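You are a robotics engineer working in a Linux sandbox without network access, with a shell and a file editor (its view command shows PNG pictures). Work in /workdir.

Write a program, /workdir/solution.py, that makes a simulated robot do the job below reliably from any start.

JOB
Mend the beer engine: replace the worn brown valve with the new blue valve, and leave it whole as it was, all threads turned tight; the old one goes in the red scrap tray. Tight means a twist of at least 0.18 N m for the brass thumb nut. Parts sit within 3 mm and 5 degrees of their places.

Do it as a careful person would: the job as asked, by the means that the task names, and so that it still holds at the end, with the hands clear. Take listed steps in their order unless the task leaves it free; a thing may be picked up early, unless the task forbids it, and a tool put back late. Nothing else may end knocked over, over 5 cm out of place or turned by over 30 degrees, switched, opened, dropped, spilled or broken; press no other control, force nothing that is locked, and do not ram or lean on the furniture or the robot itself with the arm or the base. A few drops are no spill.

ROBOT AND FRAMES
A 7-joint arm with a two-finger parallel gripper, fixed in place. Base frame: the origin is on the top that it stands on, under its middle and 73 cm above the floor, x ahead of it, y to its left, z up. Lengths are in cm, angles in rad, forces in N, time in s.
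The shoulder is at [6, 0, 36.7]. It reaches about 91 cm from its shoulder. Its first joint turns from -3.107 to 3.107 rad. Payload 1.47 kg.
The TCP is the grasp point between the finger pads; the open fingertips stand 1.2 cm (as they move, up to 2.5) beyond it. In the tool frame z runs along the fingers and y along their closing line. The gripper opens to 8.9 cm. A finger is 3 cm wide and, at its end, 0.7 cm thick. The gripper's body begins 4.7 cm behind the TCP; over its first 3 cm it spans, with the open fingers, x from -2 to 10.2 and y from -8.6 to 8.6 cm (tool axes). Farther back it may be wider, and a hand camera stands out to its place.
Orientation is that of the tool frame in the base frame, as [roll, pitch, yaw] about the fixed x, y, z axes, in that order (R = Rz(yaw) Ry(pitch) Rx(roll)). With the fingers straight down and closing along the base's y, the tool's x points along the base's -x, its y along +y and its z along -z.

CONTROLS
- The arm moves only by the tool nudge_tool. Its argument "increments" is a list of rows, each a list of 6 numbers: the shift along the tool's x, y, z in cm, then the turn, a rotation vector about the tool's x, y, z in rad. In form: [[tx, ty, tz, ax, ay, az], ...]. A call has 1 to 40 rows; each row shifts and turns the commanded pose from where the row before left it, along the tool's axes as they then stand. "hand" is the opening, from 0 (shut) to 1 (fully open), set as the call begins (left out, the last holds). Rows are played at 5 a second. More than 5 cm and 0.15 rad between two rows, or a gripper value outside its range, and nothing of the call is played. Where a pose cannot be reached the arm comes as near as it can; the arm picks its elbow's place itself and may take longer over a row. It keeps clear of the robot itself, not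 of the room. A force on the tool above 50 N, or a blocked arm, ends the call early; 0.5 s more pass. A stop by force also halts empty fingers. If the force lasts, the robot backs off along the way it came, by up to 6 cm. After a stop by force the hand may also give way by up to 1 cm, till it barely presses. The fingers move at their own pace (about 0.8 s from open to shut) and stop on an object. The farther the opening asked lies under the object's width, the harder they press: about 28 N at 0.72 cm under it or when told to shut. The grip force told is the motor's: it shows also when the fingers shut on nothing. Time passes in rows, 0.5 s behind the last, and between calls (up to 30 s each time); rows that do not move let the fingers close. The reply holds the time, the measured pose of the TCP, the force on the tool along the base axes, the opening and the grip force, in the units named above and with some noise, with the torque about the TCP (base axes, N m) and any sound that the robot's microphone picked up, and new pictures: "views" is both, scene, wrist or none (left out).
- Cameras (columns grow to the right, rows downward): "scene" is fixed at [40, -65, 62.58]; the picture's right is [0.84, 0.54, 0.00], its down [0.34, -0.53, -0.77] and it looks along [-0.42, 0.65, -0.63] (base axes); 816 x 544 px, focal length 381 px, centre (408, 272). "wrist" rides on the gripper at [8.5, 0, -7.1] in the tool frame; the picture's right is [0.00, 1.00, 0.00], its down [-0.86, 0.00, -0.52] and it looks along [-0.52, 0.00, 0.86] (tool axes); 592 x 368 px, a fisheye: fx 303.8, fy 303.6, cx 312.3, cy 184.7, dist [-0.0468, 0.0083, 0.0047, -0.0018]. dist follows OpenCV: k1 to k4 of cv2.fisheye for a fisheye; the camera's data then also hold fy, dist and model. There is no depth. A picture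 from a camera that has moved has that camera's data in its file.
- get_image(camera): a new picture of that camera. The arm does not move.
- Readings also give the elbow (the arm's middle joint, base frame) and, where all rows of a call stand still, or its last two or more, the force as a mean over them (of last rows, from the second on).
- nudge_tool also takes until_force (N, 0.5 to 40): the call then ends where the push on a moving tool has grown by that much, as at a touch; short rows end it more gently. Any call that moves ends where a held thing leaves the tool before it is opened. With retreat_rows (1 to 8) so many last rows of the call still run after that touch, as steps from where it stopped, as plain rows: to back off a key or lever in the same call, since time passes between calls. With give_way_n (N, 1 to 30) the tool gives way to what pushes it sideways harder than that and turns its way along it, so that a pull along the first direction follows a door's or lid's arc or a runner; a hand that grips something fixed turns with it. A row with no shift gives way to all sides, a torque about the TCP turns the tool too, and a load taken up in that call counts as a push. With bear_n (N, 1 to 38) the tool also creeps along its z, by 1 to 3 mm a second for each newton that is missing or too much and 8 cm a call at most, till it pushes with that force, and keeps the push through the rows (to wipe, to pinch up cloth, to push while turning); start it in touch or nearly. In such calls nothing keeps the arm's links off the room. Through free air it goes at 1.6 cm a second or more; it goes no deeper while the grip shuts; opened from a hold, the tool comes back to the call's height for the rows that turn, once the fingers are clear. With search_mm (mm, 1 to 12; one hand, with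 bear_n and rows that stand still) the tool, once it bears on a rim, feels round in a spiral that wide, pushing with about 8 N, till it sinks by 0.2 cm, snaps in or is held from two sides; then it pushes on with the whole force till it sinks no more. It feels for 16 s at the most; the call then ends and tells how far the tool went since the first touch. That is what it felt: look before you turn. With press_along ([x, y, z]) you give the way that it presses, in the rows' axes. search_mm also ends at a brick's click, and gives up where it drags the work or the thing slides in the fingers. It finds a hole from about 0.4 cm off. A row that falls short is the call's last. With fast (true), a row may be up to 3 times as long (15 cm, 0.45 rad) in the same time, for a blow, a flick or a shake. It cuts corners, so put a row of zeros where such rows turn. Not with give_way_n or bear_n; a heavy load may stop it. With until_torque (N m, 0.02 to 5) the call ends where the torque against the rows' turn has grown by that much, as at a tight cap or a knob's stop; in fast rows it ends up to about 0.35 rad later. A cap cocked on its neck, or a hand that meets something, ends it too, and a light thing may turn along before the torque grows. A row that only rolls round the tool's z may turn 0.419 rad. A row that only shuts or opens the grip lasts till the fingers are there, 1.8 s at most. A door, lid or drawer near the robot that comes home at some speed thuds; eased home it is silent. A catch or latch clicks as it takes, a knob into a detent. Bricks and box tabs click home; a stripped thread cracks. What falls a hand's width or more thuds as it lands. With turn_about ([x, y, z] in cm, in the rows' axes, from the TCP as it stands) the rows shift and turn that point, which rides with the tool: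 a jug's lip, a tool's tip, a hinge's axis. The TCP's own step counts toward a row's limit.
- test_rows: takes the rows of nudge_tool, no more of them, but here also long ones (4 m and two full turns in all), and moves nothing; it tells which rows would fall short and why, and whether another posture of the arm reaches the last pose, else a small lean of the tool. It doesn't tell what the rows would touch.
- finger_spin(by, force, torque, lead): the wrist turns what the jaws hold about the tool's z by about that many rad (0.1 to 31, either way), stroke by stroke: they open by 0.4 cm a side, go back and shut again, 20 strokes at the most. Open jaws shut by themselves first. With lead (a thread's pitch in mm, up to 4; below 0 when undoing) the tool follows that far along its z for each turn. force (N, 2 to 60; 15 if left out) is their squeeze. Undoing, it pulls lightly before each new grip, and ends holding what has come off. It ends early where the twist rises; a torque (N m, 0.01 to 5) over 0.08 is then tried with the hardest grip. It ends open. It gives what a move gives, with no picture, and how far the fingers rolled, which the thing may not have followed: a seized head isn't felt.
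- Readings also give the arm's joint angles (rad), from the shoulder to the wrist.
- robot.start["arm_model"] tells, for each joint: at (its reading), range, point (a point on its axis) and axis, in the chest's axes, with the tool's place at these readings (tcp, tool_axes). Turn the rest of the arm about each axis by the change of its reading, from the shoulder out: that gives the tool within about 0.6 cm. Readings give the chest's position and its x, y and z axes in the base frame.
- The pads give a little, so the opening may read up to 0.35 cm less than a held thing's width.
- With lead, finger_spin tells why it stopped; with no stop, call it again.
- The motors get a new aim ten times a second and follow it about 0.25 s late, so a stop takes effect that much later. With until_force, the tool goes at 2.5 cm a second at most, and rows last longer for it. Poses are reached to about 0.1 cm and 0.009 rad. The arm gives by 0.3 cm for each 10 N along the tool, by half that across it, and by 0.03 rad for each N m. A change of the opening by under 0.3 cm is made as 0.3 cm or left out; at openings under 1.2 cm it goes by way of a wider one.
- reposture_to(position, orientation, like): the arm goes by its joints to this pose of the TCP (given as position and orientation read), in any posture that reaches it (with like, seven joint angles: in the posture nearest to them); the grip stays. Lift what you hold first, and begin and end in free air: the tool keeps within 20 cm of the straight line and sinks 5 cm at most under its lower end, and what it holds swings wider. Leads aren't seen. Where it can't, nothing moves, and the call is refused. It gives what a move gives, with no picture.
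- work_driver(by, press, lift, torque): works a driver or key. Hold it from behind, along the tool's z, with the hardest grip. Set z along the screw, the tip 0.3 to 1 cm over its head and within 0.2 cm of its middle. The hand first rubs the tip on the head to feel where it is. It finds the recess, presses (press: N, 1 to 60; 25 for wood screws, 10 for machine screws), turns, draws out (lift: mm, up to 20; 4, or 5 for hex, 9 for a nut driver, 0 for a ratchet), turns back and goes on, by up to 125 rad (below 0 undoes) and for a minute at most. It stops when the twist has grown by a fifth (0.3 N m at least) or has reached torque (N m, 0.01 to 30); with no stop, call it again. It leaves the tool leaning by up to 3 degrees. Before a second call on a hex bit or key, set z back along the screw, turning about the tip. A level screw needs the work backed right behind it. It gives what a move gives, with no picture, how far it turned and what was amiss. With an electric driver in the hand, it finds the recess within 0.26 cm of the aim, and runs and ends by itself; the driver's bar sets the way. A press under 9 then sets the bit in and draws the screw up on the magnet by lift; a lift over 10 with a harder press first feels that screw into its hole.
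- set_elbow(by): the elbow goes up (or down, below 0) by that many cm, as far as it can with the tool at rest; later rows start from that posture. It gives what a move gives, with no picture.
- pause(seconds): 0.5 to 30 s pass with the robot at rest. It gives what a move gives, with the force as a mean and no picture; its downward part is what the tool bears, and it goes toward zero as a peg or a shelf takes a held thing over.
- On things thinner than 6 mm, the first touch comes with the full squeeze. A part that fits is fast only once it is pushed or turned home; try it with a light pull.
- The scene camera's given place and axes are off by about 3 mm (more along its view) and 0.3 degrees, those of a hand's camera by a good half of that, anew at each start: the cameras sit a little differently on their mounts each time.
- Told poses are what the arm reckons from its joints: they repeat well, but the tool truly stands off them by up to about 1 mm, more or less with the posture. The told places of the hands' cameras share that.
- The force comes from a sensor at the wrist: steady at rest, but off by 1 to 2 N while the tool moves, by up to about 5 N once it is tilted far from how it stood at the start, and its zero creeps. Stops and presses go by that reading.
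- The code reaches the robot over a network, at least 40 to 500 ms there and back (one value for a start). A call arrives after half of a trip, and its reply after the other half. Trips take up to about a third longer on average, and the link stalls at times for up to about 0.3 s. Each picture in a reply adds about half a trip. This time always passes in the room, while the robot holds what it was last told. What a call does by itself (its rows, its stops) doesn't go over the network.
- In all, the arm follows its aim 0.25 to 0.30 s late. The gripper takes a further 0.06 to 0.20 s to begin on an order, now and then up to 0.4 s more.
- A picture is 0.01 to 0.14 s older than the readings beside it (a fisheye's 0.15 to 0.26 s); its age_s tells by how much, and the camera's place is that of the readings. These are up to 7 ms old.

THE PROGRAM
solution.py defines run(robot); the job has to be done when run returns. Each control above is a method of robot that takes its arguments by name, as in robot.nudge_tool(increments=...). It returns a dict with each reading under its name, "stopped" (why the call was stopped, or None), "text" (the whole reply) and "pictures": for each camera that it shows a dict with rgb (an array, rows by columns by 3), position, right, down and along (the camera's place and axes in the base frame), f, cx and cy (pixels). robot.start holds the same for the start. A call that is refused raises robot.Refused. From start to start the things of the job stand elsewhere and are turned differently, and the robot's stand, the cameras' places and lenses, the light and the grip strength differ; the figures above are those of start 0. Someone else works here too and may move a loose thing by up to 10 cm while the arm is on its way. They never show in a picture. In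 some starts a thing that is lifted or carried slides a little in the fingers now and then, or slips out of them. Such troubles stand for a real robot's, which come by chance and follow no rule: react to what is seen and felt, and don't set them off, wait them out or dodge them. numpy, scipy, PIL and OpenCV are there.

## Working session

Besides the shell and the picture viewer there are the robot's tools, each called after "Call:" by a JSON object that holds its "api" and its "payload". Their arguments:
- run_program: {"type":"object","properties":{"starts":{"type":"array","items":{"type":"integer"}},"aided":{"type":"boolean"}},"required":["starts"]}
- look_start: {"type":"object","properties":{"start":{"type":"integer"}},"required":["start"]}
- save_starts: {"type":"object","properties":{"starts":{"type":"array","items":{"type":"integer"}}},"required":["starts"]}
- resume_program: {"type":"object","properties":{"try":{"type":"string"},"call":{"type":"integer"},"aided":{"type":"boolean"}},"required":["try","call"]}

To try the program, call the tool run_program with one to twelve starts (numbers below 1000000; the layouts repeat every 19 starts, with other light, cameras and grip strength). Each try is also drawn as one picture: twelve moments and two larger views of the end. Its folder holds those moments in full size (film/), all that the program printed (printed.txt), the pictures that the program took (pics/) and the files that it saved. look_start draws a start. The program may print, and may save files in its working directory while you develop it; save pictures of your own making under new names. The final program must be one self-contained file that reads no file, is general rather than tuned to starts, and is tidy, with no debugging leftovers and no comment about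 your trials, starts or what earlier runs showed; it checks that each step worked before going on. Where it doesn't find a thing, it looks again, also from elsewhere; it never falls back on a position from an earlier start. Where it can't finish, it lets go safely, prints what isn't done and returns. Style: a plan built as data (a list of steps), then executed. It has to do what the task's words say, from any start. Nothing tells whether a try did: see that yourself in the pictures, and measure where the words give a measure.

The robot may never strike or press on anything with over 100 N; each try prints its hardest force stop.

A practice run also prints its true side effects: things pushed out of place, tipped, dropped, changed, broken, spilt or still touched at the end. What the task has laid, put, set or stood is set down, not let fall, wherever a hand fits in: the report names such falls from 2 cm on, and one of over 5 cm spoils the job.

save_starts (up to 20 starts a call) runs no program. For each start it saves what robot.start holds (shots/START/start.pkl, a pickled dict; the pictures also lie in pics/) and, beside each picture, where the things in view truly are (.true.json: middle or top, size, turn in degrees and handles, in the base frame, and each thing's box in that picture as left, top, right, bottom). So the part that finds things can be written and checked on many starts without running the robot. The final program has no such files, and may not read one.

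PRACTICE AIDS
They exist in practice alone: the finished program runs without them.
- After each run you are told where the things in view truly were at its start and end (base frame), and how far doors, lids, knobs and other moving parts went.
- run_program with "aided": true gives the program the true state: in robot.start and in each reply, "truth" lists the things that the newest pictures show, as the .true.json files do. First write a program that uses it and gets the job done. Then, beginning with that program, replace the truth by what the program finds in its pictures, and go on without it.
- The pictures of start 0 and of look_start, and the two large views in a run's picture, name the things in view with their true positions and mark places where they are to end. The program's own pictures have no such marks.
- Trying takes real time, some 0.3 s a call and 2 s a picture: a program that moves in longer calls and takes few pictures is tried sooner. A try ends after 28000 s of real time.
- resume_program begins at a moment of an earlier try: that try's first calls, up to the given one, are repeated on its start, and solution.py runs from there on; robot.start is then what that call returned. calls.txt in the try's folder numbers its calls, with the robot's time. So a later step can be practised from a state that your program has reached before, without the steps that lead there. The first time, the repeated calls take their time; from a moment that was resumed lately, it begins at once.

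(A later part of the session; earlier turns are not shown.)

```bash
cd /workdir && cat src/ORDER && wc -l src/*.py && cat src/job.py
```

```text
parts view fit bench arm job
   253 src/arm.py
   137 src/bench.py
    56 src/dev.py
   247 src/fit.py
    73 src/head.py
  1088 src/job.py
    72 src/parts.py
   118 src/view.py
  2044 total

# ---------------------------------------------------------------- the job

SEEN = 0.42                     # a likeness above this counts as the thing
FAINT = 0.33                    # one above this does if nothing better turns up
GONE = 0.25                     # one under this means that it is not where it should be
TIGHT = 0.28                    # N m to which the nuts are done up
STROKE = 2.3                    # a nut is turned from this far on one side of outward to as far on the other
EASED = 3.5                     # with this opening the fingers turn round a nut and clear the gland
STACK = ("near nut", "far nut", "top plate", "piston", "barrel")    # in the order in which they come off
YAWS = np.arange(-18, 18) * np.pi / 18
LEANS = sorted(np.r_[np.arange(-11, 7) / 10, 0.65], key=abs)        # at which the hand still clears the bench
PROBES = [np.zeros(3)] + [radius * heading(2 * np.pi * k / count)
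                          for radius, count in ((0.08, 6), (0.16, 12), (0.25, 16)) for k in range(count)]


def tip_toward(pose, yaw):
    """How far a thing's top is tipped toward a heading."""
    axis = axes_of(pose)[:, 2]
    return float(np.arctan2(axis @ heading(yaw), axis[2]))


def way_down(kind, upright, tip):
    """(lean of the tool, tip of the part) for putting down, as near to standing as the hand can, a part that was
    picked up at a tip and that would stand with the tool at a lean of `upright`."""
    for new_tip in (0.0, kind.on_side, -kind.on_side, tip):
        lean = wrap(upright + new_tip)
        if min(LEANS) - 0.1 < lean < max(LEANS) + 0.1:
            break
    return float(np.clip(lean, min(LEANS), max(LEANS))), new_tip


def grip_place(kind, pose, yaw, lean):
    """Where the TCP is in a grip that keeps the fingers off the ground, as the part lies and once it is put down."""
    def least(angle):
        return 0.15 + 1.5 * abs(np.sin(angle)) + (fingertips(kind.width) - PAD_MIDDLE) * np.cos(angle)

    tip = tip_toward(pose, yaw)
    next_lean, next_tip = way_down(kind, lean - tip, tip)
    usual = kind.grip - PAD_MIDDLE
    pads = placed(UP * (min(usual, kind.height - 0.6) if next_tip else max(usual, least(next_lean))), pose)
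    pads[2] = max(pads[2], placed(shape(kind), pose)[:, 2].min() + least(lean))
    return pads - PAD_MIDDLE * tool_axes(yaw, lean)[:, 2]


def grip_lines(kind):
    """The lines along which jaws can shut on a part, in its own axes: (middle, direction, width, spare depth)."""
    for radius, low, high in kind.body:
        count = int((high - low) / 2) + 1
        for z in low + (np.arange(count) + 0.5) * (high - low) / count:
            yield from ((z * UP, way, 2 * radius, 0.6) for way in heading(YAWS))
        if high < FULL_OPENING:
            yield from ((high / 2 * UP, way, high, radius - 0.3) for way in (UP, -UP))
    if kind.slab:
        _, y, z = kind.slab
        for x, side in product((-3, 0, 3), (1, -1)):
            yield np.array([x, 0, z / 2]), np.array([0, side, 0]), 2 * y, 0.9


def any_grips(kind, pose, points):
    """(cost, place, axes, the kind with that grip's widths) for grips from any slant, coming in along the tool."""
    own = placed(shape(kind), pose)
    points = points[np.linalg.norm(points - middle(kind, pose), axis=1) < 28]
    for centre, way, width, depth in grip_lines(kind):
        centre, y = placed(centre, pose), axes_of(pose) @ way
        z = unit(y[2] * y - UP)
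        taken = replace(kind, width=width, opening=min(width + 1.3, FULL_OPENING),
                        squeeze=max(width - kind.width + kind.squeeze, 0))
        blocks = hand_blocks(taken.opening)
        for lean, back, aside in product(np.arange(-7, 8) / 10, np.arange(0, depth + 0.01, 0.3), (0, -0.7, 0.7)):
            axes = np.column_stack([np.cross(y, z), y, z]) @ turn([0, lean, 0])
            place = centre + axes @ [aside, 0, 1.0 - back - fingertips(width)]
            grounded = place[2] - hang(axes, blocks) < own[:, 2].min() + 0.1
            if axes[2, 2] > -0.75 or grounded or not within_reach(place, axes):
                continue
            local = (own - place) @ axes
            if gap_to(local[(np.abs(local[:, 1]) > width / 2 + 0.15) | (local[:, 2] < -3.8)], blocks) > 0.2:
                gap = gap_to((points - place) @ axes, blocks)
                slant, lever = np.arccos(min(-axes[2, 2], 1)), apart(centre, middle(kind, pose))
                cost = (0.6 * slant + 0.3 * back / depth + 0.3 * abs(aside) + 0.04 * lever
                        - min(gap, 1.2) - 2 * min(gap, 0) - (taken.opening - width))
                if gap > -0.5:
                    yield cost, place, axes, taken


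@dataclass
class Hold:
    """A thing in the hand."""
    thing: Thing
    kind: Kind                  # with the widths of this grip
    foot: np.ndarray            # in the tool's axes
    axes: np.ndarray            # in the tool's axes
    lean: float                 # of the tool when the thing is upright, or when it lies as it lay if `tip` is None
    tip: float = None           # of the thing as it was picked up
    seen: np.ndarray = None     # where the picture put the foot when it was last known
    balked: bool = False        # whether it has met something on being put down

    @property
    def block(self):
        """The block that it fills, with a margin beyond it for sliding."""
        x, y, z = (shape(self.kind) @ self.axes.T + self.foot).T
        return x.min(), x.max(), np.abs(y).max(), z.max() + 1.0

    @property
    def further_slide(self):
        """How far a tall thing may slide beyond that margin."""
        return max(min(self.kind.height / 4, 2.0) - 1.0, 0.0)

    def yaw_for(self, pose):
        return bearing(axes_of(pose) @ self.axes[0])


class Job:
    def __init__(self, robot):
        self.robot, self.arm = robot, Arm(robot)
        self.frame = self.bench = self.hold = None
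        self.views, self.things, self.homes = [], {}, {}
        self.rebuilding = self.jolted = False

    # ---- getting about

    def obstacles(self, *but):
        others = [placed(shape(thing.kind), thing.pose) for thing in self.things.values()
                  if thing.pose is not None and thing not in but]
        return np.concatenate([self.bench.fixtures] + others)

    def cross(self, place, yaw, lean, opening):
        """Takes the empty hand up and across to over a place. False if that is beyond the arm."""
        arm, points = self.arm, self.obstacles()
        blocks = hand_blocks(max(arm.width, opening or 0))
        path = path_through(arm.route(place, yaw, lean), 1.0)
        z = max(place[2], 19.0, *(headroom(points, *pose, blocks, 1.4) for pose in path))
        self.rise(z)
        options = {} if opening is None else {"hand": opening / FULL_OPENING}
        arrived = arm.untwist() and arm.go_round(at_height(place, z), yaw, lean, **options)
        self.expect(not arm.reading["stopped"], "the hand meets something on its way")
        return arrived

    def travel(self, place, yaw, lean=0.0, opening=None):
        """Like `cross`; if the arm cannot lean on the way, it goes upright and leans once it is there."""
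        if not self.cross(place, yaw, lean, opening):
            self.cross(place, yaw, 0.0, opening)
            self.expect(self.cross(place, yaw, lean, opening), "the arm cannot get across")

    def carry(self, place, yaw, lean=0.0):
        """Takes the held thing over a place, never below it, keeping it low and well inside the bench's edge."""
        arm, points = self.arm, self.obstacles() + self.hold.further_slide * UP
        blocks = hand_blocks(arm.width) + [self.hold.block]

        def laid_out(stations):
            path = [(arm.aim, arm.aim_axes)] + path_through([station * [1, 1, 0, 1, 1] for station in stations], 1.0)
            cramps = np.array([cramp(*pose) for pose in path])
            least = np.maximum([headroom(points, *pose, blocks, 1.0) for pose in path], 19.0 * (cramps > 0.5))
            least[0], least[-1] = max(least[0], arm.aim[2]), max(least[-1], place[2])
            rows = np.arange(len(path))
            heights = (least - 2.0 * np.maximum(np.abs(rows - rows[:, None]) - 1, 0)).max(1)
            fall, edge = heights - blocks[-1][3], self.bench.edge_from(np.array([point for point, _ in path]))
            needless = np.maximum(cramps - cramps[[0, -1]].max(), 0)
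            cost = np.sum(1 + (fall / 3) ** 2 + 2 * np.maximum(6 + 1.2 * fall - edge, 0) + 10 * needless ** 2)
            return cost, [(at_height(point, z), axes) for (point, axes), z in zip(path, heights)]

        order = 1 if apart(arm.aim, self.frame) < apart(place, self.frame) else -1
        ways = [placed(np.array(way), self.frame) for x in (-14, -7, 0, 7, 14) for y in (-11, -8, -5, 5, 8, 11)
                for way in ([(x, y, 0)], [(0, y, 0), (x, y, 0)][::order])[:2 if x else 1]]
        slants = {(round(arm.yaw, 2), round(arm.lean, 2)), (round(wrap(yaw), 2), round(lean, 2))}
        detours = [[arm.station(corner, *slant) for corner in way] for way in ways for slant in slants
                   if all(within_reach(corner, tool_axes(*slant)) for corner in way)]
        start, *direct, end = arm.route(place, yaw, lean)
        path = min((laid_out([start, *via, end]) for via in [direct] + detours), key=lambda way: way[0])[1]
        note('carry', len(path), np.array([p[2] - self.hold.foot[2] for p, _ in path[::3]]))  #D
        self.rise(path[0][0][2])
        arrived = arm.follow(path[1:])
        self.check_hold()
        return arrived

    def expect(self, went_well, complaint):
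        self.check_hold()
        if not went_well:
            raise Trouble(complaint)

    def rise(self, z):
        if self.arm.aim[2] < z - 0.1:
            self.expect(self.arm.to_height(z, 1.5 if self.hold else 3.0), "the arm cannot rise")
        self.expect(self.arm.level(), "the hand cannot be set level")

    def sink(self, z):
        """Down through what should be free air; False if something is in the way."""
        return self.arm.to_height(z, 1.0, until_force=4)

    def view_from(self, place, yaw):
        if self.bench:
            self.travel(place, yaw, opening=FULL_OPENING)
            place = at_height(place, max(place[2], headroom(self.obstacles(), place, tool_axes(yaw),
                                                            hand_blocks(FULL_OPENING), 1.4)))
        self.expect(self.arm.go_round(place, yaw, rest=2), "the arm cannot get to a viewpoint")
        return self.arm.look()

    # ---- finding the engine and its surroundings

    def find_engine(self):
        arm = self.arm
        self.rise(34.0)
        start, views = arm.aim, [View(picture) for picture in self.robot.start["pictures"].values()]
        for swing in (None, -2.4, -1.2, 0.0, 1.2, 2.4):
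            if swing is not None:
                views.append(self.view_from(start, outward(start) + swing))
            for place, _ in engine_guesses(views, SHOULDER, 62):
                facing = np.clip(wrap(bearing(start - place) - outward(start)), -WRIST_SWING, WRIST_SWING)
                views.append(self.view_from(start, outward(start) + facing))
                if self.sight_nuts(views[-1], place, 0.3):
                    return
        raise Trouble("the engine is not to be seen")

    def sight_nuts(self, view, near, least):
        """Sets the engine's frame from a view if that shows two nuts the right way apart near a place."""
        place, yaw = engine_guesses([view], near, 12, 1)[0]
        nuts = [locate(view, NUT, pose_at(place + side * ROD_X * heading(yaw), NUT.home), 1.0) for side in (-1, 1)]
        note('sight', place, yaw, [(n[0][:2], n[1]) for n in nuts])  #D
        if min(score for _, score in nuts) < least or abs(apart(nuts[0][0], nuts[1][0]) - 2 * ROD_X) > 0.5:
            return False
        self.set_frame(nuts[0][0], nuts[1][0])
        return True

    def set_frame(self, one, other):
        near, far = sorted((one[:2], other[:2]), key=lambda place: apart(place, SHOULDER))
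        self.frame = pose_at((near + far) / 2, 0, bearing(far - near))
        self.homes = {"near nut": near, "far nut": far}

    def measure_engine(self):
        """Looks at the nuts from all round, which tells both where they are and how the camera sits."""
        arm = self.arm
        self.view_from(at_height(self.frame, arm.aim[2]), self.frame[3])
        self.expect(arm.untwist(), "the hand meets something on its way")
        if not self.sight_nuts(self.view_from(at_height(self.frame, 27), self.frame[3]), self.frame, SEEN):
            raise Trouble("the engine is not where it was seen")
        centre, straight = at_height(self.frame, 0), outward(self.frame)
        close = [self.view_from(centre + 18.5 * UP, straight + swing) for swing in (2.2, 1.1, 0.0, -1.1, -2.2)]
        self.rise(32.0)
        self.views = [self.view_from(centre + 32 * UP, self.frame[3] + swing) for swing in (-np.pi / 2, np.pi / 2, 0.0)]
        for _ in range(2):
            arm.mount, nuts = calibrate(close, self.views, list(self.homes.values()))
            self.set_frame(*nuts)
        self.views += close
        note('mount', arm.mount, 'frame', self.frame)  #D

    def survey_bench(self):
        self.things = {name: Thing(name, kind, pose_at(self.homes.get(name, self.frame), kind.home, self.frame[3]))
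                       for name, kind in (("near nut", NUT), ("far nut", NUT), ("top plate", PLATE), ("piston", PISTON),
                                          ("barrel", BARREL), ("old valve", OLD_VALVE))}
        along = heading(self.frame[3])
        beyond = min(26.0, 62 - apart(self.frame, SHOULDER))
        self.views.append(self.view_from(at_height(self.frame, 32) + beyond * along, self.frame[3]))
        self.bench = Bench(self.frame, self.views)
        for name, kind in (("new valve", NEW_VALVE), ("tray", TRAY)):
            self.things[name] = Thing(name, kind)
            self.seek(self.things[name], self.frame, 45, self.views)
        note('leaflet', self.bench.leaflet, [(t.name, t.pose) for t in self.things.values()][-2:])  #D

    def viewpoints(self, near):
        """(place, yaw) of the hand for looking at a place from several sides, and then at the bench round it."""
        x, y, _ = self.bench.local(at_height(near, 0))
        for ahead, swing in ((4, 0.0), (0, 1.7), (0, -1.7), (18, 0.0), (-12, 0.0), (18, 1.7), (-12, -1.7)):
            place = placed(np.array([x + ahead, np.clip(y, -6, 6), 27.0]), self.frame)
            reach = apart(place, SHOULDER)
            place += heading(outward(place)) * (np.clip(reach, 25, 62) - reach)
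            yield place, outward(place) + swing

    def seek(self, thing, near, half, views=()):
        """Finds a coloured thing that stands on the bench: in the views at hand, else in new ones from all round."""
< truncated lines 281-741 >
...       self.reach_for(nut)
        if nut.pose[2] == NUT.home:
            self.homes[name] = nut.pose[:2].copy()
        for stroke in range(14):
            arm.jaws(EASED)
            arm.roll(arm.swing_to(-STROKE), rest=2)
            if not self.grip(NUT):
                raise Trouble(f"the {name} cannot be gripped")
            if stroke == 0:
                arm.roll(0.6, step=0.1)
            lift = PITCH * STROKE / np.pi
            arm.roll(arm.swing_to(STROKE), lift)
            nut.pose[2] += lift
            note('stroke', stroke, arm.twist, arm.place, arm.width, truth(name, nut.pose))  #D
            if nut.pose[2] > NUT_RESTS - 0.05 and not self.thread_holds(nut):
                self.draw_out()
                return self.park()
        raise Trouble(f"the {name} does not come off")

    def thread_holds(self, nut):
        """Pulls lightly at the gripped nut. If it comes along, it is in the hand from then on."""
        arm, aim, z = self.arm, self.arm.aim[2], self.arm.place[2]
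        holds = not arm.to_height(aim + 0.5, 0.06, rest=2, until_force=5)
        note('tug', holds, arm.place[2] - z, arm.force)  #D
        if holds:
            arm.to_height(aim)
        else:
            nut.pose[2] = min(nut.pose[2], NUT_RESTS + 0.06) + arm.place[2] - z
            self.register(nut)
        return holds

    def remove(self, name):
        if self.at_home(self.things[name]):
            self.pick_up(self.things[name])
            self.park()

    def scrap(self, name):
        valve, tray = self.things[name], self.things["tray"]
        self.seek(tray, tray.pose, 14)
        if self.scrapped(valve):
            return
        self.fetch(valve)
        self.set_down(*self.choose_tray_spot())
        self.seek(tray, tray.pose, 14)
        if not self.scrapped(valve):
            valve.pose, valve.last = None, valve.pose
            raise Trouble(f"the {name} is not in the tray")

    # ---- putting together

    def fetch(self, thing):
        """Picks a part up with the tool upright, moving it to where that can be done first."""
        self.rebuilding = True
        for _ in range(3):
            self.pick_up(thing)
            if abs(self.hold.lean) < 0.05:
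                return
            self.park()
        raise Trouble(f"the {thing.name} cannot be taken upright")

    def bring_over(self, place, z, yaw):
        axes = tool_axes(yaw)
        self.expect(self.carry(self.tool_for(place, z + 1.5, axes), yaw), "the arm cannot get over the engine")
        self.arm.settle(self.arm.aim, axes, 0.06)
        self.track_hold()

    def enter(self, place, rim, through, yaw, force):
        """Lowers the held part from over `rim` until its foot is under `through`, trying all round where it catches."""
        arm, axes = self.arm, tool_axes(yaw)
        for probe in PROBES:
            above = self.tool_for(at_height(place, 0) + probe, rim + 0.25, axes)
            if arm.aim[2] > above[2] + 0.5:
                arm.line(at_height(above, arm.aim[2]))
                self.sink(above[2])
            arm.to_height(above[2])
            arm.settle(above, axes)
            miss = self.held_pose()[:2] - place[:2]  #D
            arm.to_height(self.tool_for(place, through - 0.25, axes)[2], 0.1, until_force=force)
            self.check_hold()
            note('enter', self.hold.thing.name, probe[:2], miss, self.held_pose(), arm.force, arm.reading['stopped'] is not None, truth(self.hold.thing.name, self.held_pose()))  #D
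            if self.held_pose()[2] >= through:
                self.track_hold()
            foot = self.held_pose()[2]
            if foot < through:
                return
            if foot < rim - 0.7:
                rim = foot + 0.1
        raise Trouble(f"the {self.hold.thing.name} does not go in")

    def seat(self, force):
        """Lowers the entered part until it stands, and checks that it is home."""
        arm, kind = self.arm, self.hold.thing.kind
        for _ in range(3):
            home = arm.place[2] - self.held_pose()[2] + kind.home
            if arm.aim[2] < home + 0.5 or arm.to_height(home + 0.4, 0.5, until_force=force):
                arm.to_height(home - 0.1 - 0.04 * force, 0.1, until_force=force)
            self.check_hold()
            note('seat', self.held_pose(), arm.force, truth(self.hold.thing.name, self.held_pose()))  #D
            if abs(self.held_pose()[2] - kind.home) > 0.15:
                self.track_hold()
            if self.held_pose()[2] < kind.home + 0.2:
                return
            force = min(2 * force, 35)
        raise Trouble(f"the {self.hold.thing.name} does not go home")

    def release_in_engine(self):
        self.arm.to_height(self.arm.place[2] + 0.02)
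        self.let_go(pose_at(self.held_pose(), self.hold.thing.kind.home, self.frame[3]))

    def inspect(self, thing):
        """Looks whether a part that was let go sits in the middle of the engine."""
        self.arm.follow([], 2)
        pose, score = locate(self.arm.look(), thing.kind, thing.pose, 0.6)
        note('seated', thing.name, pose - self.frame, score, truth(thing.name, pose))  #D
        if score > SEEN and apart(pose, self.frame) > 0.3:
            raise Trouble(f"the {thing.name} does not sit right")
        if score > SEEN:
            thing.pose = pose

    def build_on(self, name, fit):
        """The pose of a part that should be in its seat by now; if it has been knocked out, it is fitted again."""
        thing = self.things[name]
        if self.at_home(thing):
            view = self.view_from(at_height(self.frame, 0), self.frame[3])
            note('still', name, locate(view, thing.kind, thing.pose, 0.4), truth(name, thing.pose))  #D
            if locate(view, thing.kind, thing.pose, 0.4)[1] < GONE:
                self.search(thing)
        if not self.at_home(thing):
            self.put_in_order()
            fit(name)
        return thing.pose

    def fit_valve(self, name):
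        arm, valve, yaw = self.arm, self.things[name], self.engine_yaw(NEW_VALVE)
        if self.at_home(valve):
            self.search(valve)
        if self.at_home(valve):
            self.travel(at_height(self.frame, 9.0), yaw)
            self.expect(self.sink(9.0), "the fingers cannot get to the valve")
            valve.pose = pose_at(self.frame, NEW_VALVE.home)
        else:
            self.fetch(valve)
            self.bring_over(self.frame, 2.9, yaw)
            self.enter(self.frame, 2.9, 2.7, yaw, 6)
            arm.to_height(arm.aim[2] - 2.2, 0.1, until_force=22)
            self.check_hold()
            note('pushed', self.held_pose(), arm.force, arm.reading['stopped'] is not None, truth(name, self.held_pose()))  #D
            self.release_in_engine()
        self.press_home(valve)
        self.inspect(valve)
        self.jolted = False

    def press_home(self, valve):
        """Presses on the valve with the shut fingers, then feels how high it stands."""
        arm, top = self.arm, NEW_VALVE.home + NEW_VALVE.height + fingertips(0.0)
        arm.jaws(0.0)
        for force in (34, 40, 40):
            arm.to_height(top - 2.0, 0.1, until_force=force)
            arm.to_height(arm.place[2] + 0.7, rest=1)
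            arm.to_height(top - 0.6, 0.05, until_force=3)
            proud = arm.place[2] - top
            note('pressed', force, proud, arm.force, truth(valve.name, valve.pose))  #D
            self.rise(top + 1.5)
            if abs(proud) < 0.2:
                return arm.jaws(NEW_VALVE.opening)
        raise Trouble(f"the {valve.name} does not go home")

    def fit_barrel(self, name):
        if self.jolted and not self.at_home(self.things[name]):
            self.fit_valve("new valve")
        self.fetch(self.things[name])
        self.bring_over(self.frame, 4.4, self.frame[3])
        self.enter(self.frame, 2.9, 2.42, self.frame[3], 6)
        self.seat(4)
        self.release_in_engine()
        self.inspect(self.things[name])

    def fit_piston(self, name):
        barrel = self.build_on("barrel", self.fit_barrel)
        self.fetch(self.things[name])
        self.bring_over(barrel, PLATE.home, self.frame[3])
        self.enter(barrel, PLATE.home, PLATE.home - 2.4, self.frame[3], 3)
        self.seat(5)
        self.release_in_engine()
        self.inspect(self.things[name])

    def fit_plate(self, name):
        piston, top = self.build_on("piston", self.fit_piston), PISTON.home + PISTON.height
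        self.fetch(self.things[name])
        self.bring_over(piston, top, self.frame[3])
        self.enter(piston, top, top - 0.8, self.frame[3], 4)
        self.enter(self.frame, ROD_TOP, PLATE.home + 0.6, self.frame[3], 4)
        self.seat(6)
        self.release_in_engine()
        self.inspect(self.things[name])

    def run_on(self, name):
        """Sets a nut on its rod and turns it down to just short of the plate, which it would tilt on its own."""
        arm, nut, rod = self.arm, self.things[name], self.homes[name]
        if self.at_home(nut) and nut.pose[2] <= NUT_RESTS:
            self.reach_for(nut)
            self.regrip(nut)
        else:
            yaw = outward(rod) + STROKE
            self.fetch(nut)
            self.bring_over(rod, ROD_TOP, yaw)
            self.enter(rod, ROD_TOP, NUT_RESTS + 0.4, yaw, 4)
            arm.to_height(self.tool_for(rod, NUT_RESTS - 0.4, arm.aim_axes)[2], 0.06, until_force=3)
            self.check_hold()
            note('rests', self.held_pose(), arm.force, truth(name, self.held_pose()))  #D
            nut.pose, self.hold = pose_at(rod, NUT_RESTS), None
        for stroke in range(8):
            if stroke:
                self.regrip(nut)
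            angle = arm.swing_to(-STROKE)
            drop = -angle * PITCH / (2 * np.pi)
            nut.pose[2] -= drop
            turned = arm.roll(angle, -drop, 0.3, until_torque=0.12)
            note('on', stroke, turned, arm.force, arm.twist, arm.place, truth(name, nut.pose))  #D
            if stroke == 2 and not self.thread_holds(nut):
                raise Trouble(f"the {name} does not take the thread")
            if not turned or nut.pose[2] < NUT.home + 0.05:
                break
        arm.jaws(NUT.opening)
        nut.pose[2] = NUT.home
        self.rise(NUT_TOP + 4.5)

    def wind_back(self, nut):
        """Opens the fingers round a nut and turns them to where a stroke begins."""
        arm = self.arm
        arm.jaws(EASED)
        arm.roll(arm.swing_to(STROKE))
        arm.settle(grip_place(NUT, nut.pose, 0.0, 0.0), play=0.06)

    def regrip(self, nut):
        self.wind_back(nut)
        if not self.grip(NUT):
            raise Trouble(f"the {nut.name} cannot be gripped")

    def twist_at_rest(self):
        readings = []
        for _ in range(5):
            self.arm.follow([], 1)
            readings.append(self.arm.twist)
        return float(np.mean(readings))

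    def tighten(self, name):
        """Turns a nut on in small steps until it has withstood the wanted twist in five of them."""
        arm, nut, twists = self.arm, self.things[name], [0.0] * 5
        self.reach_for(nut)
        for _ in range(3):
            self.wind_back(nut)
            slack = self.twist_at_rest()
            arm.jaws(0.0)
            arm.roll(-1.5 * STROKE, step=0.08, until_torque=0.12)
            while arm.swing_to(-STROKE) < 0 and twists[-5] < TIGHT:
                arm.roll(-0.04, rest=1)
                twists = sorted(twists + [arm.twist - slack])
                note('tight', arm.twist - slack, bearing(arm.axes[:, 0]), arm.width, truth(name, nut.pose))  #D
            if twists[-5] > TIGHT - 0.04:
                break
        arm.jaws(NUT.opening)
        self.rise(NUT_TOP + 4.5)
        note('firm', name, twists[-5], len(twists))  #D
        if twists[-5] < TIGHT - 0.07:
            raise Trouble(f"the {name} does not come tight")

    def withdraw(self):
        self.rise(28.0)

    # ---- mishaps

    def free_hand(self):
        """Puts down what is held, or lets go of what is gripped."""
        self.check_hold()
        if self.hold:
            self.draw_out()
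            self.park()
        elif self.arm.reading["grasp_force"] > 5:
            self.arm.jaws(self.arm.width + 1.0)

    def put_in_order(self):
        """Frees the hand, finds what is lost, and stands on the bench whatever has fallen over or onto the engine."""
        self.free_hand()
        for thing in sorted(self.things.values(), key=lambda each: each.kind is not TRAY):
            if thing.pose is None and thing.kind is TRAY:
                self.seek(thing, thing.last, 25)
            elif thing.pose is None:
                self.search(thing)
            for passes_left in range(5, -1, -1):
                if self.on_bench(thing) or self.at_home(thing) or self.scrapped(thing):
                    break
                if not passes_left:
                    raise Trouble(f"the {thing.name} cannot be stood up")
                self.pick_up(thing)
                self.park()

    def do(self, action, *names):
        """Carries out a step of the plan; after a mishap puts things in order and takes the step up again."""
        for tries_left in range(4, -1, -1):
            try:
                self.put_in_order()
                return getattr(self, action)(*names)
            except Trouble as trouble:
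                note('TROUBLE', trouble)  #D
                if not tries_left:
                    raise
                print(f"Trying again: {trouble}.")

    def lower_load(self):
        """Lets go of what is still held, on whatever lies under it."""
        if self.hold and not self.sink(-1.0) and self.arm.reading["stopped"]:
            self.let_go(self.held_pose())

    def give_up(self):
        for action in (self.free_hand, self.lower_load, self.withdraw):
            with suppress(Trouble, self.robot.Refused):
                action()


PLAN = [
    ("find_engine",),
    ("measure_engine",),
    ("survey_bench",),
    ("unscrew", "near nut"),
    ("unscrew", "far nut"),
    ("remove", "top plate"),
    ("remove", "piston"),
    ("remove", "barrel"),
    ("scrap", "old valve"),
    ("fit_valve", "new valve"),
    ("fit_barrel", "barrel"),
    ("fit_piston", "piston"),
    ("fit_plate", "top plate"),
    ("run_on", "far nut"),
    ("run_on", "near nut"),
    ("tighten", "near nut"),
    ("tighten", "far nut"),
    ("tighten", "near nut"),
    ("withdraw",),
]


def run(robot):
    robot = Logged(robot)  #D
    job = Job(robot)
    first = load_state(job)  #D
    for index, step in enumerate(PLAN):
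        if index < first: continue  #D
        save_state(job, index)  #D
        note('==', index, *step)  #D
        try:
            job.do(*step)
        except (Trouble, robot.Refused) as trouble:
            note('GIVE UP', trouble)  #D
            job.give_up()
            print(f"Stopped: {trouble}. Not done:", "; ".join(" ".join(step) for step in PLAN[index:]))
            return
    print("The beer engine is mended.")
```

```bash
cd /workdir && cat src/arm.py
```

```text
# ---------------------------------------------------------------- the arm

FULL_OPENING = 8.89
PAD_MIDDLE = 1.5                # the pads bear this far beyond the TCP
WRIST = 24.7                    # the wrist's middle lies this far behind the TCP
WRIST_REACH = (23.0, 66.0)      # and between these level distances from the shoulder
SLIGHT_LEAN = 0.35              # up to this lean the arm keeps its usual posture
OVER_ALL = 35.0                 # from this height the tool may sink by 5 cm anywhere over the bench
WRIST_SWING = 2.6               # the camera's side may point this far off straight outward


def tool_axes(yaw, lean=0.0):
    """Fingers down with the camera's side toward `yaw`; a lean tips the wrist toward that side."""
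    x, z = np.cos(lean) * heading(yaw) - np.sin(lean) * UP, -np.sin(lean) * heading(yaw) - np.cos(lean) * UP
    return np.column_stack([x, np.cross(z, x), z])


def outward(place):
    return bearing(place[:2] - SHOULDER[:2])


def wrist_at(place, axes):
    return place - WRIST * axes[:, 2]


def cramp(place, axes):
    """By how much the wrist is nearer to the shoulder than the arm's usual posture allows."""
    return max(WRIST_REACH[0] - apart(wrist_at(place, axes), SHOULDER), 0.0)


def within_reach(place, axes):
    """Whether the wrist stays clear of the arm's own shoulder and of the end of its roll."""
    wrist, (least, most) = wrist_at(place, axes), WRIST_REACH
    return least < apart(wrist, SHOULDER) < most and abs(wrap(bearing(axes[:, 0]) - outward(wrist))) < WRIST_SWING


def fingertips(opening):
    """How far beyond the TCP the fingers end."""
    return np.interp(opening, [2.8, 5.6, 8.9], [2.53, 2.2, 1.2])


def hand_blocks(opening):
    """The hand as blocks that reach back along the tool: (least x, greatest x, half width, foremost z)."""
    tip, jaw = fingertips(opening), opening / 2
    return [(-1.5, 1.5, jaw + 1.2, tip), (-1.7, 1.7, jaw + 2.9, tip - 2.6), (-2.0, 2.0, 6.0 + 0.3 * opening, -2.3),
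            (-2.0, 3.8, 5.3, -4.3), (-5.6, 0.0, 1.9, -8.0), (3.7, 8.5, 1.5, -8.8), (7.0, 10.9, 1.5, -6.4),
            (-5.0, 5.0, 5.0, -12.0)]


def nearby(points, place, axes):
    return points[np.abs(points[:, :2] - place[:2]).max(1) < 15 + 18 * np.hypot(*axes[2, :2])]


def gap_to(points, blocks):
    """The least gap between points in the tool's axes and blocks that ride with it."""
    (x, y, z), (x0, x1, width, front) = points.T[..., None], np.array(blocks).T
    return float(np.maximum(np.maximum(x0 - x, x - x1), np.maximum(np.abs(y) - width, z - front)).min(initial=5.0))


def clearance(points, place, axes, blocks):
    """The least gap between the points of things and the blocks as the tool comes straight down to a pose."""
    points = nearby(points, place, axes)
    if abs(axes[2, 0]) > 0.05:
        points = np.concatenate([points[points[:, 2] > drop] - drop * UP for drop in range(0, 14, 2)])
    return gap_to((points - place) @ axes, blocks)


def hang(axes, blocks):
    """How far the blocks reach down below the TCP."""
    x0, x1, width, front = np.array(blocks).T
    down = -axes[2]
    return float((np.maximum(x0 * down[0], x1 * down[0]) + width * abs(down[1]) + front * down[2]).max())


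def headroom(points, place, axes, blocks, gap):
    """The least height of the TCP over a place that leaves a gap between the blocks and the points or the bench."""
    x, y, z = ((nearby(points, place, axes) - at_height(place, 0)) @ axes).T[..., None]
    x0, x1, width, front = np.array(blocks).T
    sin, cos = -axes[2, 0] or 1e-9, -axes[2, 2]
    enters, leaves = np.sort([(x0 - gap - x) / sin, (x1 + gap - x) / sin], axis=0)
    leaves = np.minimum(leaves, (front + gap - z) / cos)
    return float(leaves[(np.abs(y) < width + gap) & (enters < leaves)].max(initial=hang(axes, blocks) + gap))


def path_through(stations, step):
    """Poses along a way through stations, each [reach, azimuth, height, the tool's swing off outward, lean]."""
    path = []
    for start, end in zip(stations, stations[1:]):
        change = end - start
        length = np.linalg.norm([change[0], change[1] * max(start[0], end[0]), change[2]])
        count = int(max(length / step, np.hypot(change[1] + change[3], change[4]) / 0.13)) + 1
        path += [(SHOULDER + reach * heading(azimuth) + z * UP, tool_axes(azimuth + swing, lean))
                 for reach, azimuth, z, swing, lean in np.linspace(start, end, count + 1)[1:]]
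    return path


class Arm:
    """Moves the tool between poses. Rows carry on from the commanded pose, so that is kept as the aim."""

    def __init__(self, robot):
        self.robot, self.reading = robot, robot.start
        self.opening = self.width
        self.mount = np.zeros(6)
        self.aim, self.aim_axes = self.place, self.axes

    place = property(lambda self: np.array(self.reading["position"], float))
    axes = property(lambda self: Rotation.from_euler("xyz", self.reading["orientation"]).as_matrix())
    yaw = property(lambda self: bearing(self.aim_axes[:, 0]))
    lean = property(lambda self: float(np.arcsin(-self.aim_axes[2, 0])))
    width = property(lambda self: self.reading["width"])
    force = property(lambda self: np.array(self.reading.get("mean force", self.reading["wrist_force"]), float))
    twist = property(lambda self: self.reading["ft_torque"][2])

    def rows_for(self, path):
        """The rows that lead along a path of (place, axes), and the pose that they end at once they are rounded."""
        rows, place, axes = [], self.aim, self.aim_axes
        for next_place, next_axes in path:
            shift = np.round(axes.T @ (next_place - place), 2)
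            spin = np.round(Rotation.from_matrix(axes.T @ next_axes).as_rotvec(), 3)
            rows.append([*shift.tolist(), *spin.tolist()])
            place, axes = place + axes @ shift, axes @ turn(spin)
        return rows, place, axes

    def can_reach(self, over, place, axes):
        """Asks the robot whether the tool can go across to over a pose, and down to it."""
        path = path_through([self.station(), self.station(over, bearing(axes[:, 0]))], 5.0)[::-3][::-1]
        rows = self.rows_for(path + [(over, axes), (place, axes)])[0]
        return "every row is in reach" in self.robot.test_rows(increments=rows)["text"]

    def can_lean(self, place, axes):
        """Whether the tool can come down to a pose that is within reach; only a steep lean is in doubt."""
        return abs(np.arcsin(axes[2, 0])) < SLIGHT_LEAN or self.can_reach(place + 8 * UP, place, axes)

    def follow(self, path, rest=0, **options):
        """Plays a path of (place, axes). False if it was cut short; a blocked arm is freed by raising its elbow."""
        path = path + [path[-1] if path else (self.aim, self.aim_axes)] * rest
        while path:
            rows, place, axes = self.rows_for(path[:40])
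            self.reading = self.robot.nudge_tool(increments=rows, **options)
            stopped = self.reading["stopped"]
            if stopped and "blocked" in stopped:
                self.reading = {**self.robot.set_elbow(by=30), "stopped": stopped}
            if stopped or "out of reach" in self.reading["text"]:
                self.aim, self.aim_axes = self.place, self.axes
                return False
            self.aim, self.aim_axes, path = place, axes, path[40:]
        return True

    def line(self, place, axes=None, step=3.0, rest=0, **options):
        spin = Rotation.from_matrix(self.aim_axes.T @ (self.aim_axes if axes is None else axes)).as_rotvec()
        count = int(max(np.linalg.norm(place - self.aim) / step, np.linalg.norm(spin) / 0.14)) + 1
        return self.follow([(self.aim + (place - self.aim) * s, self.aim_axes @ turn(spin * s))
                            for s in np.arange(1, count + 1) / count], rest, **options)

    def to_height(self, z, step=3.0, **options):
        """Straight up or down. False if it was stopped on the way."""
        aim, axes = self.aim, self.aim_axes
        arrived = self.line(at_height(aim, z), step=step, **options)
        if not arrived and self.reading["stopped"]:
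            self.aim, self.aim_axes = at_height(aim, self.place[2]), axes
        return arrived

    def level(self):
        """Takes out a sideways tilt, so that the jaws close level."""
        return abs(self.aim_axes[2, 1]) < 0.04 or self.line(self.aim, tool_axes(self.yaw, self.lean))

    def station(self, place=None, yaw=0.0, lean=0.0):
        """The aim as a station; or a pose as one that is reached without passing the end of the wrist's roll."""
        azimuth = outward(self.aim)
        if place is None:
            roll = self.reading["joint angles"][6]
            return np.array([apart(self.aim, SHOULDER), azimuth, self.aim[2],
                             wrap(self.yaw - azimuth + roll) - roll, self.lean])
        return np.array([apart(place, SHOULDER), azimuth + wrap(outward(place) - azimuth), place[2],
                         wrap(yaw - outward(place)), lean])

    def swing_to(self, swing):
        """How far the tool has to roll to point this far off outward."""
        return swing - self.station()[3]

    def route(self, place, yaw, lean=0.0):
        """Stations to a pose. The tool turns and leans so far out that the elbow need not swing aside for it."""
        start, end = self.station(), self.station(place, yaw, lean)
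        for reach in (0, 30, 35, 40, 45):
            out, back = (np.r_[max(station[0], reach), station[1:]] for station in (start, end))
            cramps = [cramp(*pose) for pose in path_through([out, out, back], 3.0)]
            if max(cramps) < max(cramps[0], cramps[-1]) + 0.5:
                break
        return [start] + [out] * bool(reach > start[0]) + [back] * bool(reach > end[0]) + [end]

    def go_round(self, place, yaw, lean=0.0, **options):
        """Moves round the arm's base to a pose."""
        return self.follow(path_through(self.route(place, yaw, lean), 3.0), **options)

    def roll(self, angle, rise=0.0, step=0.41, **options):
        """Turns the upright tool about its own axis, anticlockwise from above."""
        aim, yaw, count = self.aim, self.yaw, int(abs(angle) / step) + 1
        arrived = self.follow([(aim + rise * s * UP, tool_axes(yaw + angle * s))
                               for s in np.arange(1, count + 1) / count], **options)
        if not arrived:
            self.aim, self.aim_axes = at_height(aim, self.place[2]), tool_axes(self.yaw)
        return arrived

    def settle(self, place, axes=None, play=0.025):
        """Goes to a pose and works off what the joints' friction leaves over."""
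        axes = self.aim_axes if axes is None else axes
        if not self.line(place, axes, rest=1):
            return False
        for _ in range(4):
            miss, tilt = place - self.place, Rotation.from_matrix(axes @ self.axes.T)
            if np.linalg.norm(miss) < play and tilt.magnitude() < play / 8:
                break
            if not self.line(self.aim + miss, tilt.as_matrix() @ self.aim_axes, rest=1):
                return False
        self.aim, self.aim_axes = place, axes
        return True

    def jaws(self, opening):
        """Opens or shuts the fingers and waits until they stand."""
        self.opening = opening
        self.follow([], 1, hand=min(opening / FULL_OPENING, 1.0))
        for _ in range(4):
            before = self.width
            if abs(before - opening) < 0.2 or self.reading["grasp_force"] > 10:
                break
            self.follow([], 1)
            if abs(self.width - before) < 0.05:
                break

    def untwist(self):
        """Brings back an elbow that has wandered sideways, or a wrist that has flipped over. False if it is stopped.

        The tool sinks and swings about in this, the more the greater the twist, so it goes up first."""
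        joints = self.reading["joint angles"]
        twist = max(abs(joints[2]), abs(joints[4]) * (abs(joints[4]) > 1.5))
        if twist < 0.25 or apart(self.aim, SHOULDER) < 24 or abs(self.lean) > SLIGHT_LEAN:
            return True
        z = min(self.aim[2] + np.interp(twist, [0.4, 1.0, 1.4], [0, 5, 16]), OVER_ALL)
        if z > self.aim[2] + 0.5 and not self.to_height(z) and self.reading["stopped"]:
            return False
        azimuth, joints = outward(self.aim), self.reading["joint angles"]
        like = [azimuth, joints[1], 0.0, joints[3], 0.0, abs(joints[5]), float(wrap(azimuth - self.yaw))]
        orientation = Rotation.from_matrix(self.aim_axes).as_euler("xyz").tolist()
        with suppress(self.robot.Refused):
            self.reading = self.robot.reposture_to(position=self.aim.tolist(), orientation=orientation, like=like)
        if self.reading["stopped"]:
            self.aim, self.aim_axes = self.place, self.axes
        return not self.reading["stopped"]

    def look(self):
        return View(self.robot.get_image(camera="wrist")["pictures"]["wrist"], self.mount)
```

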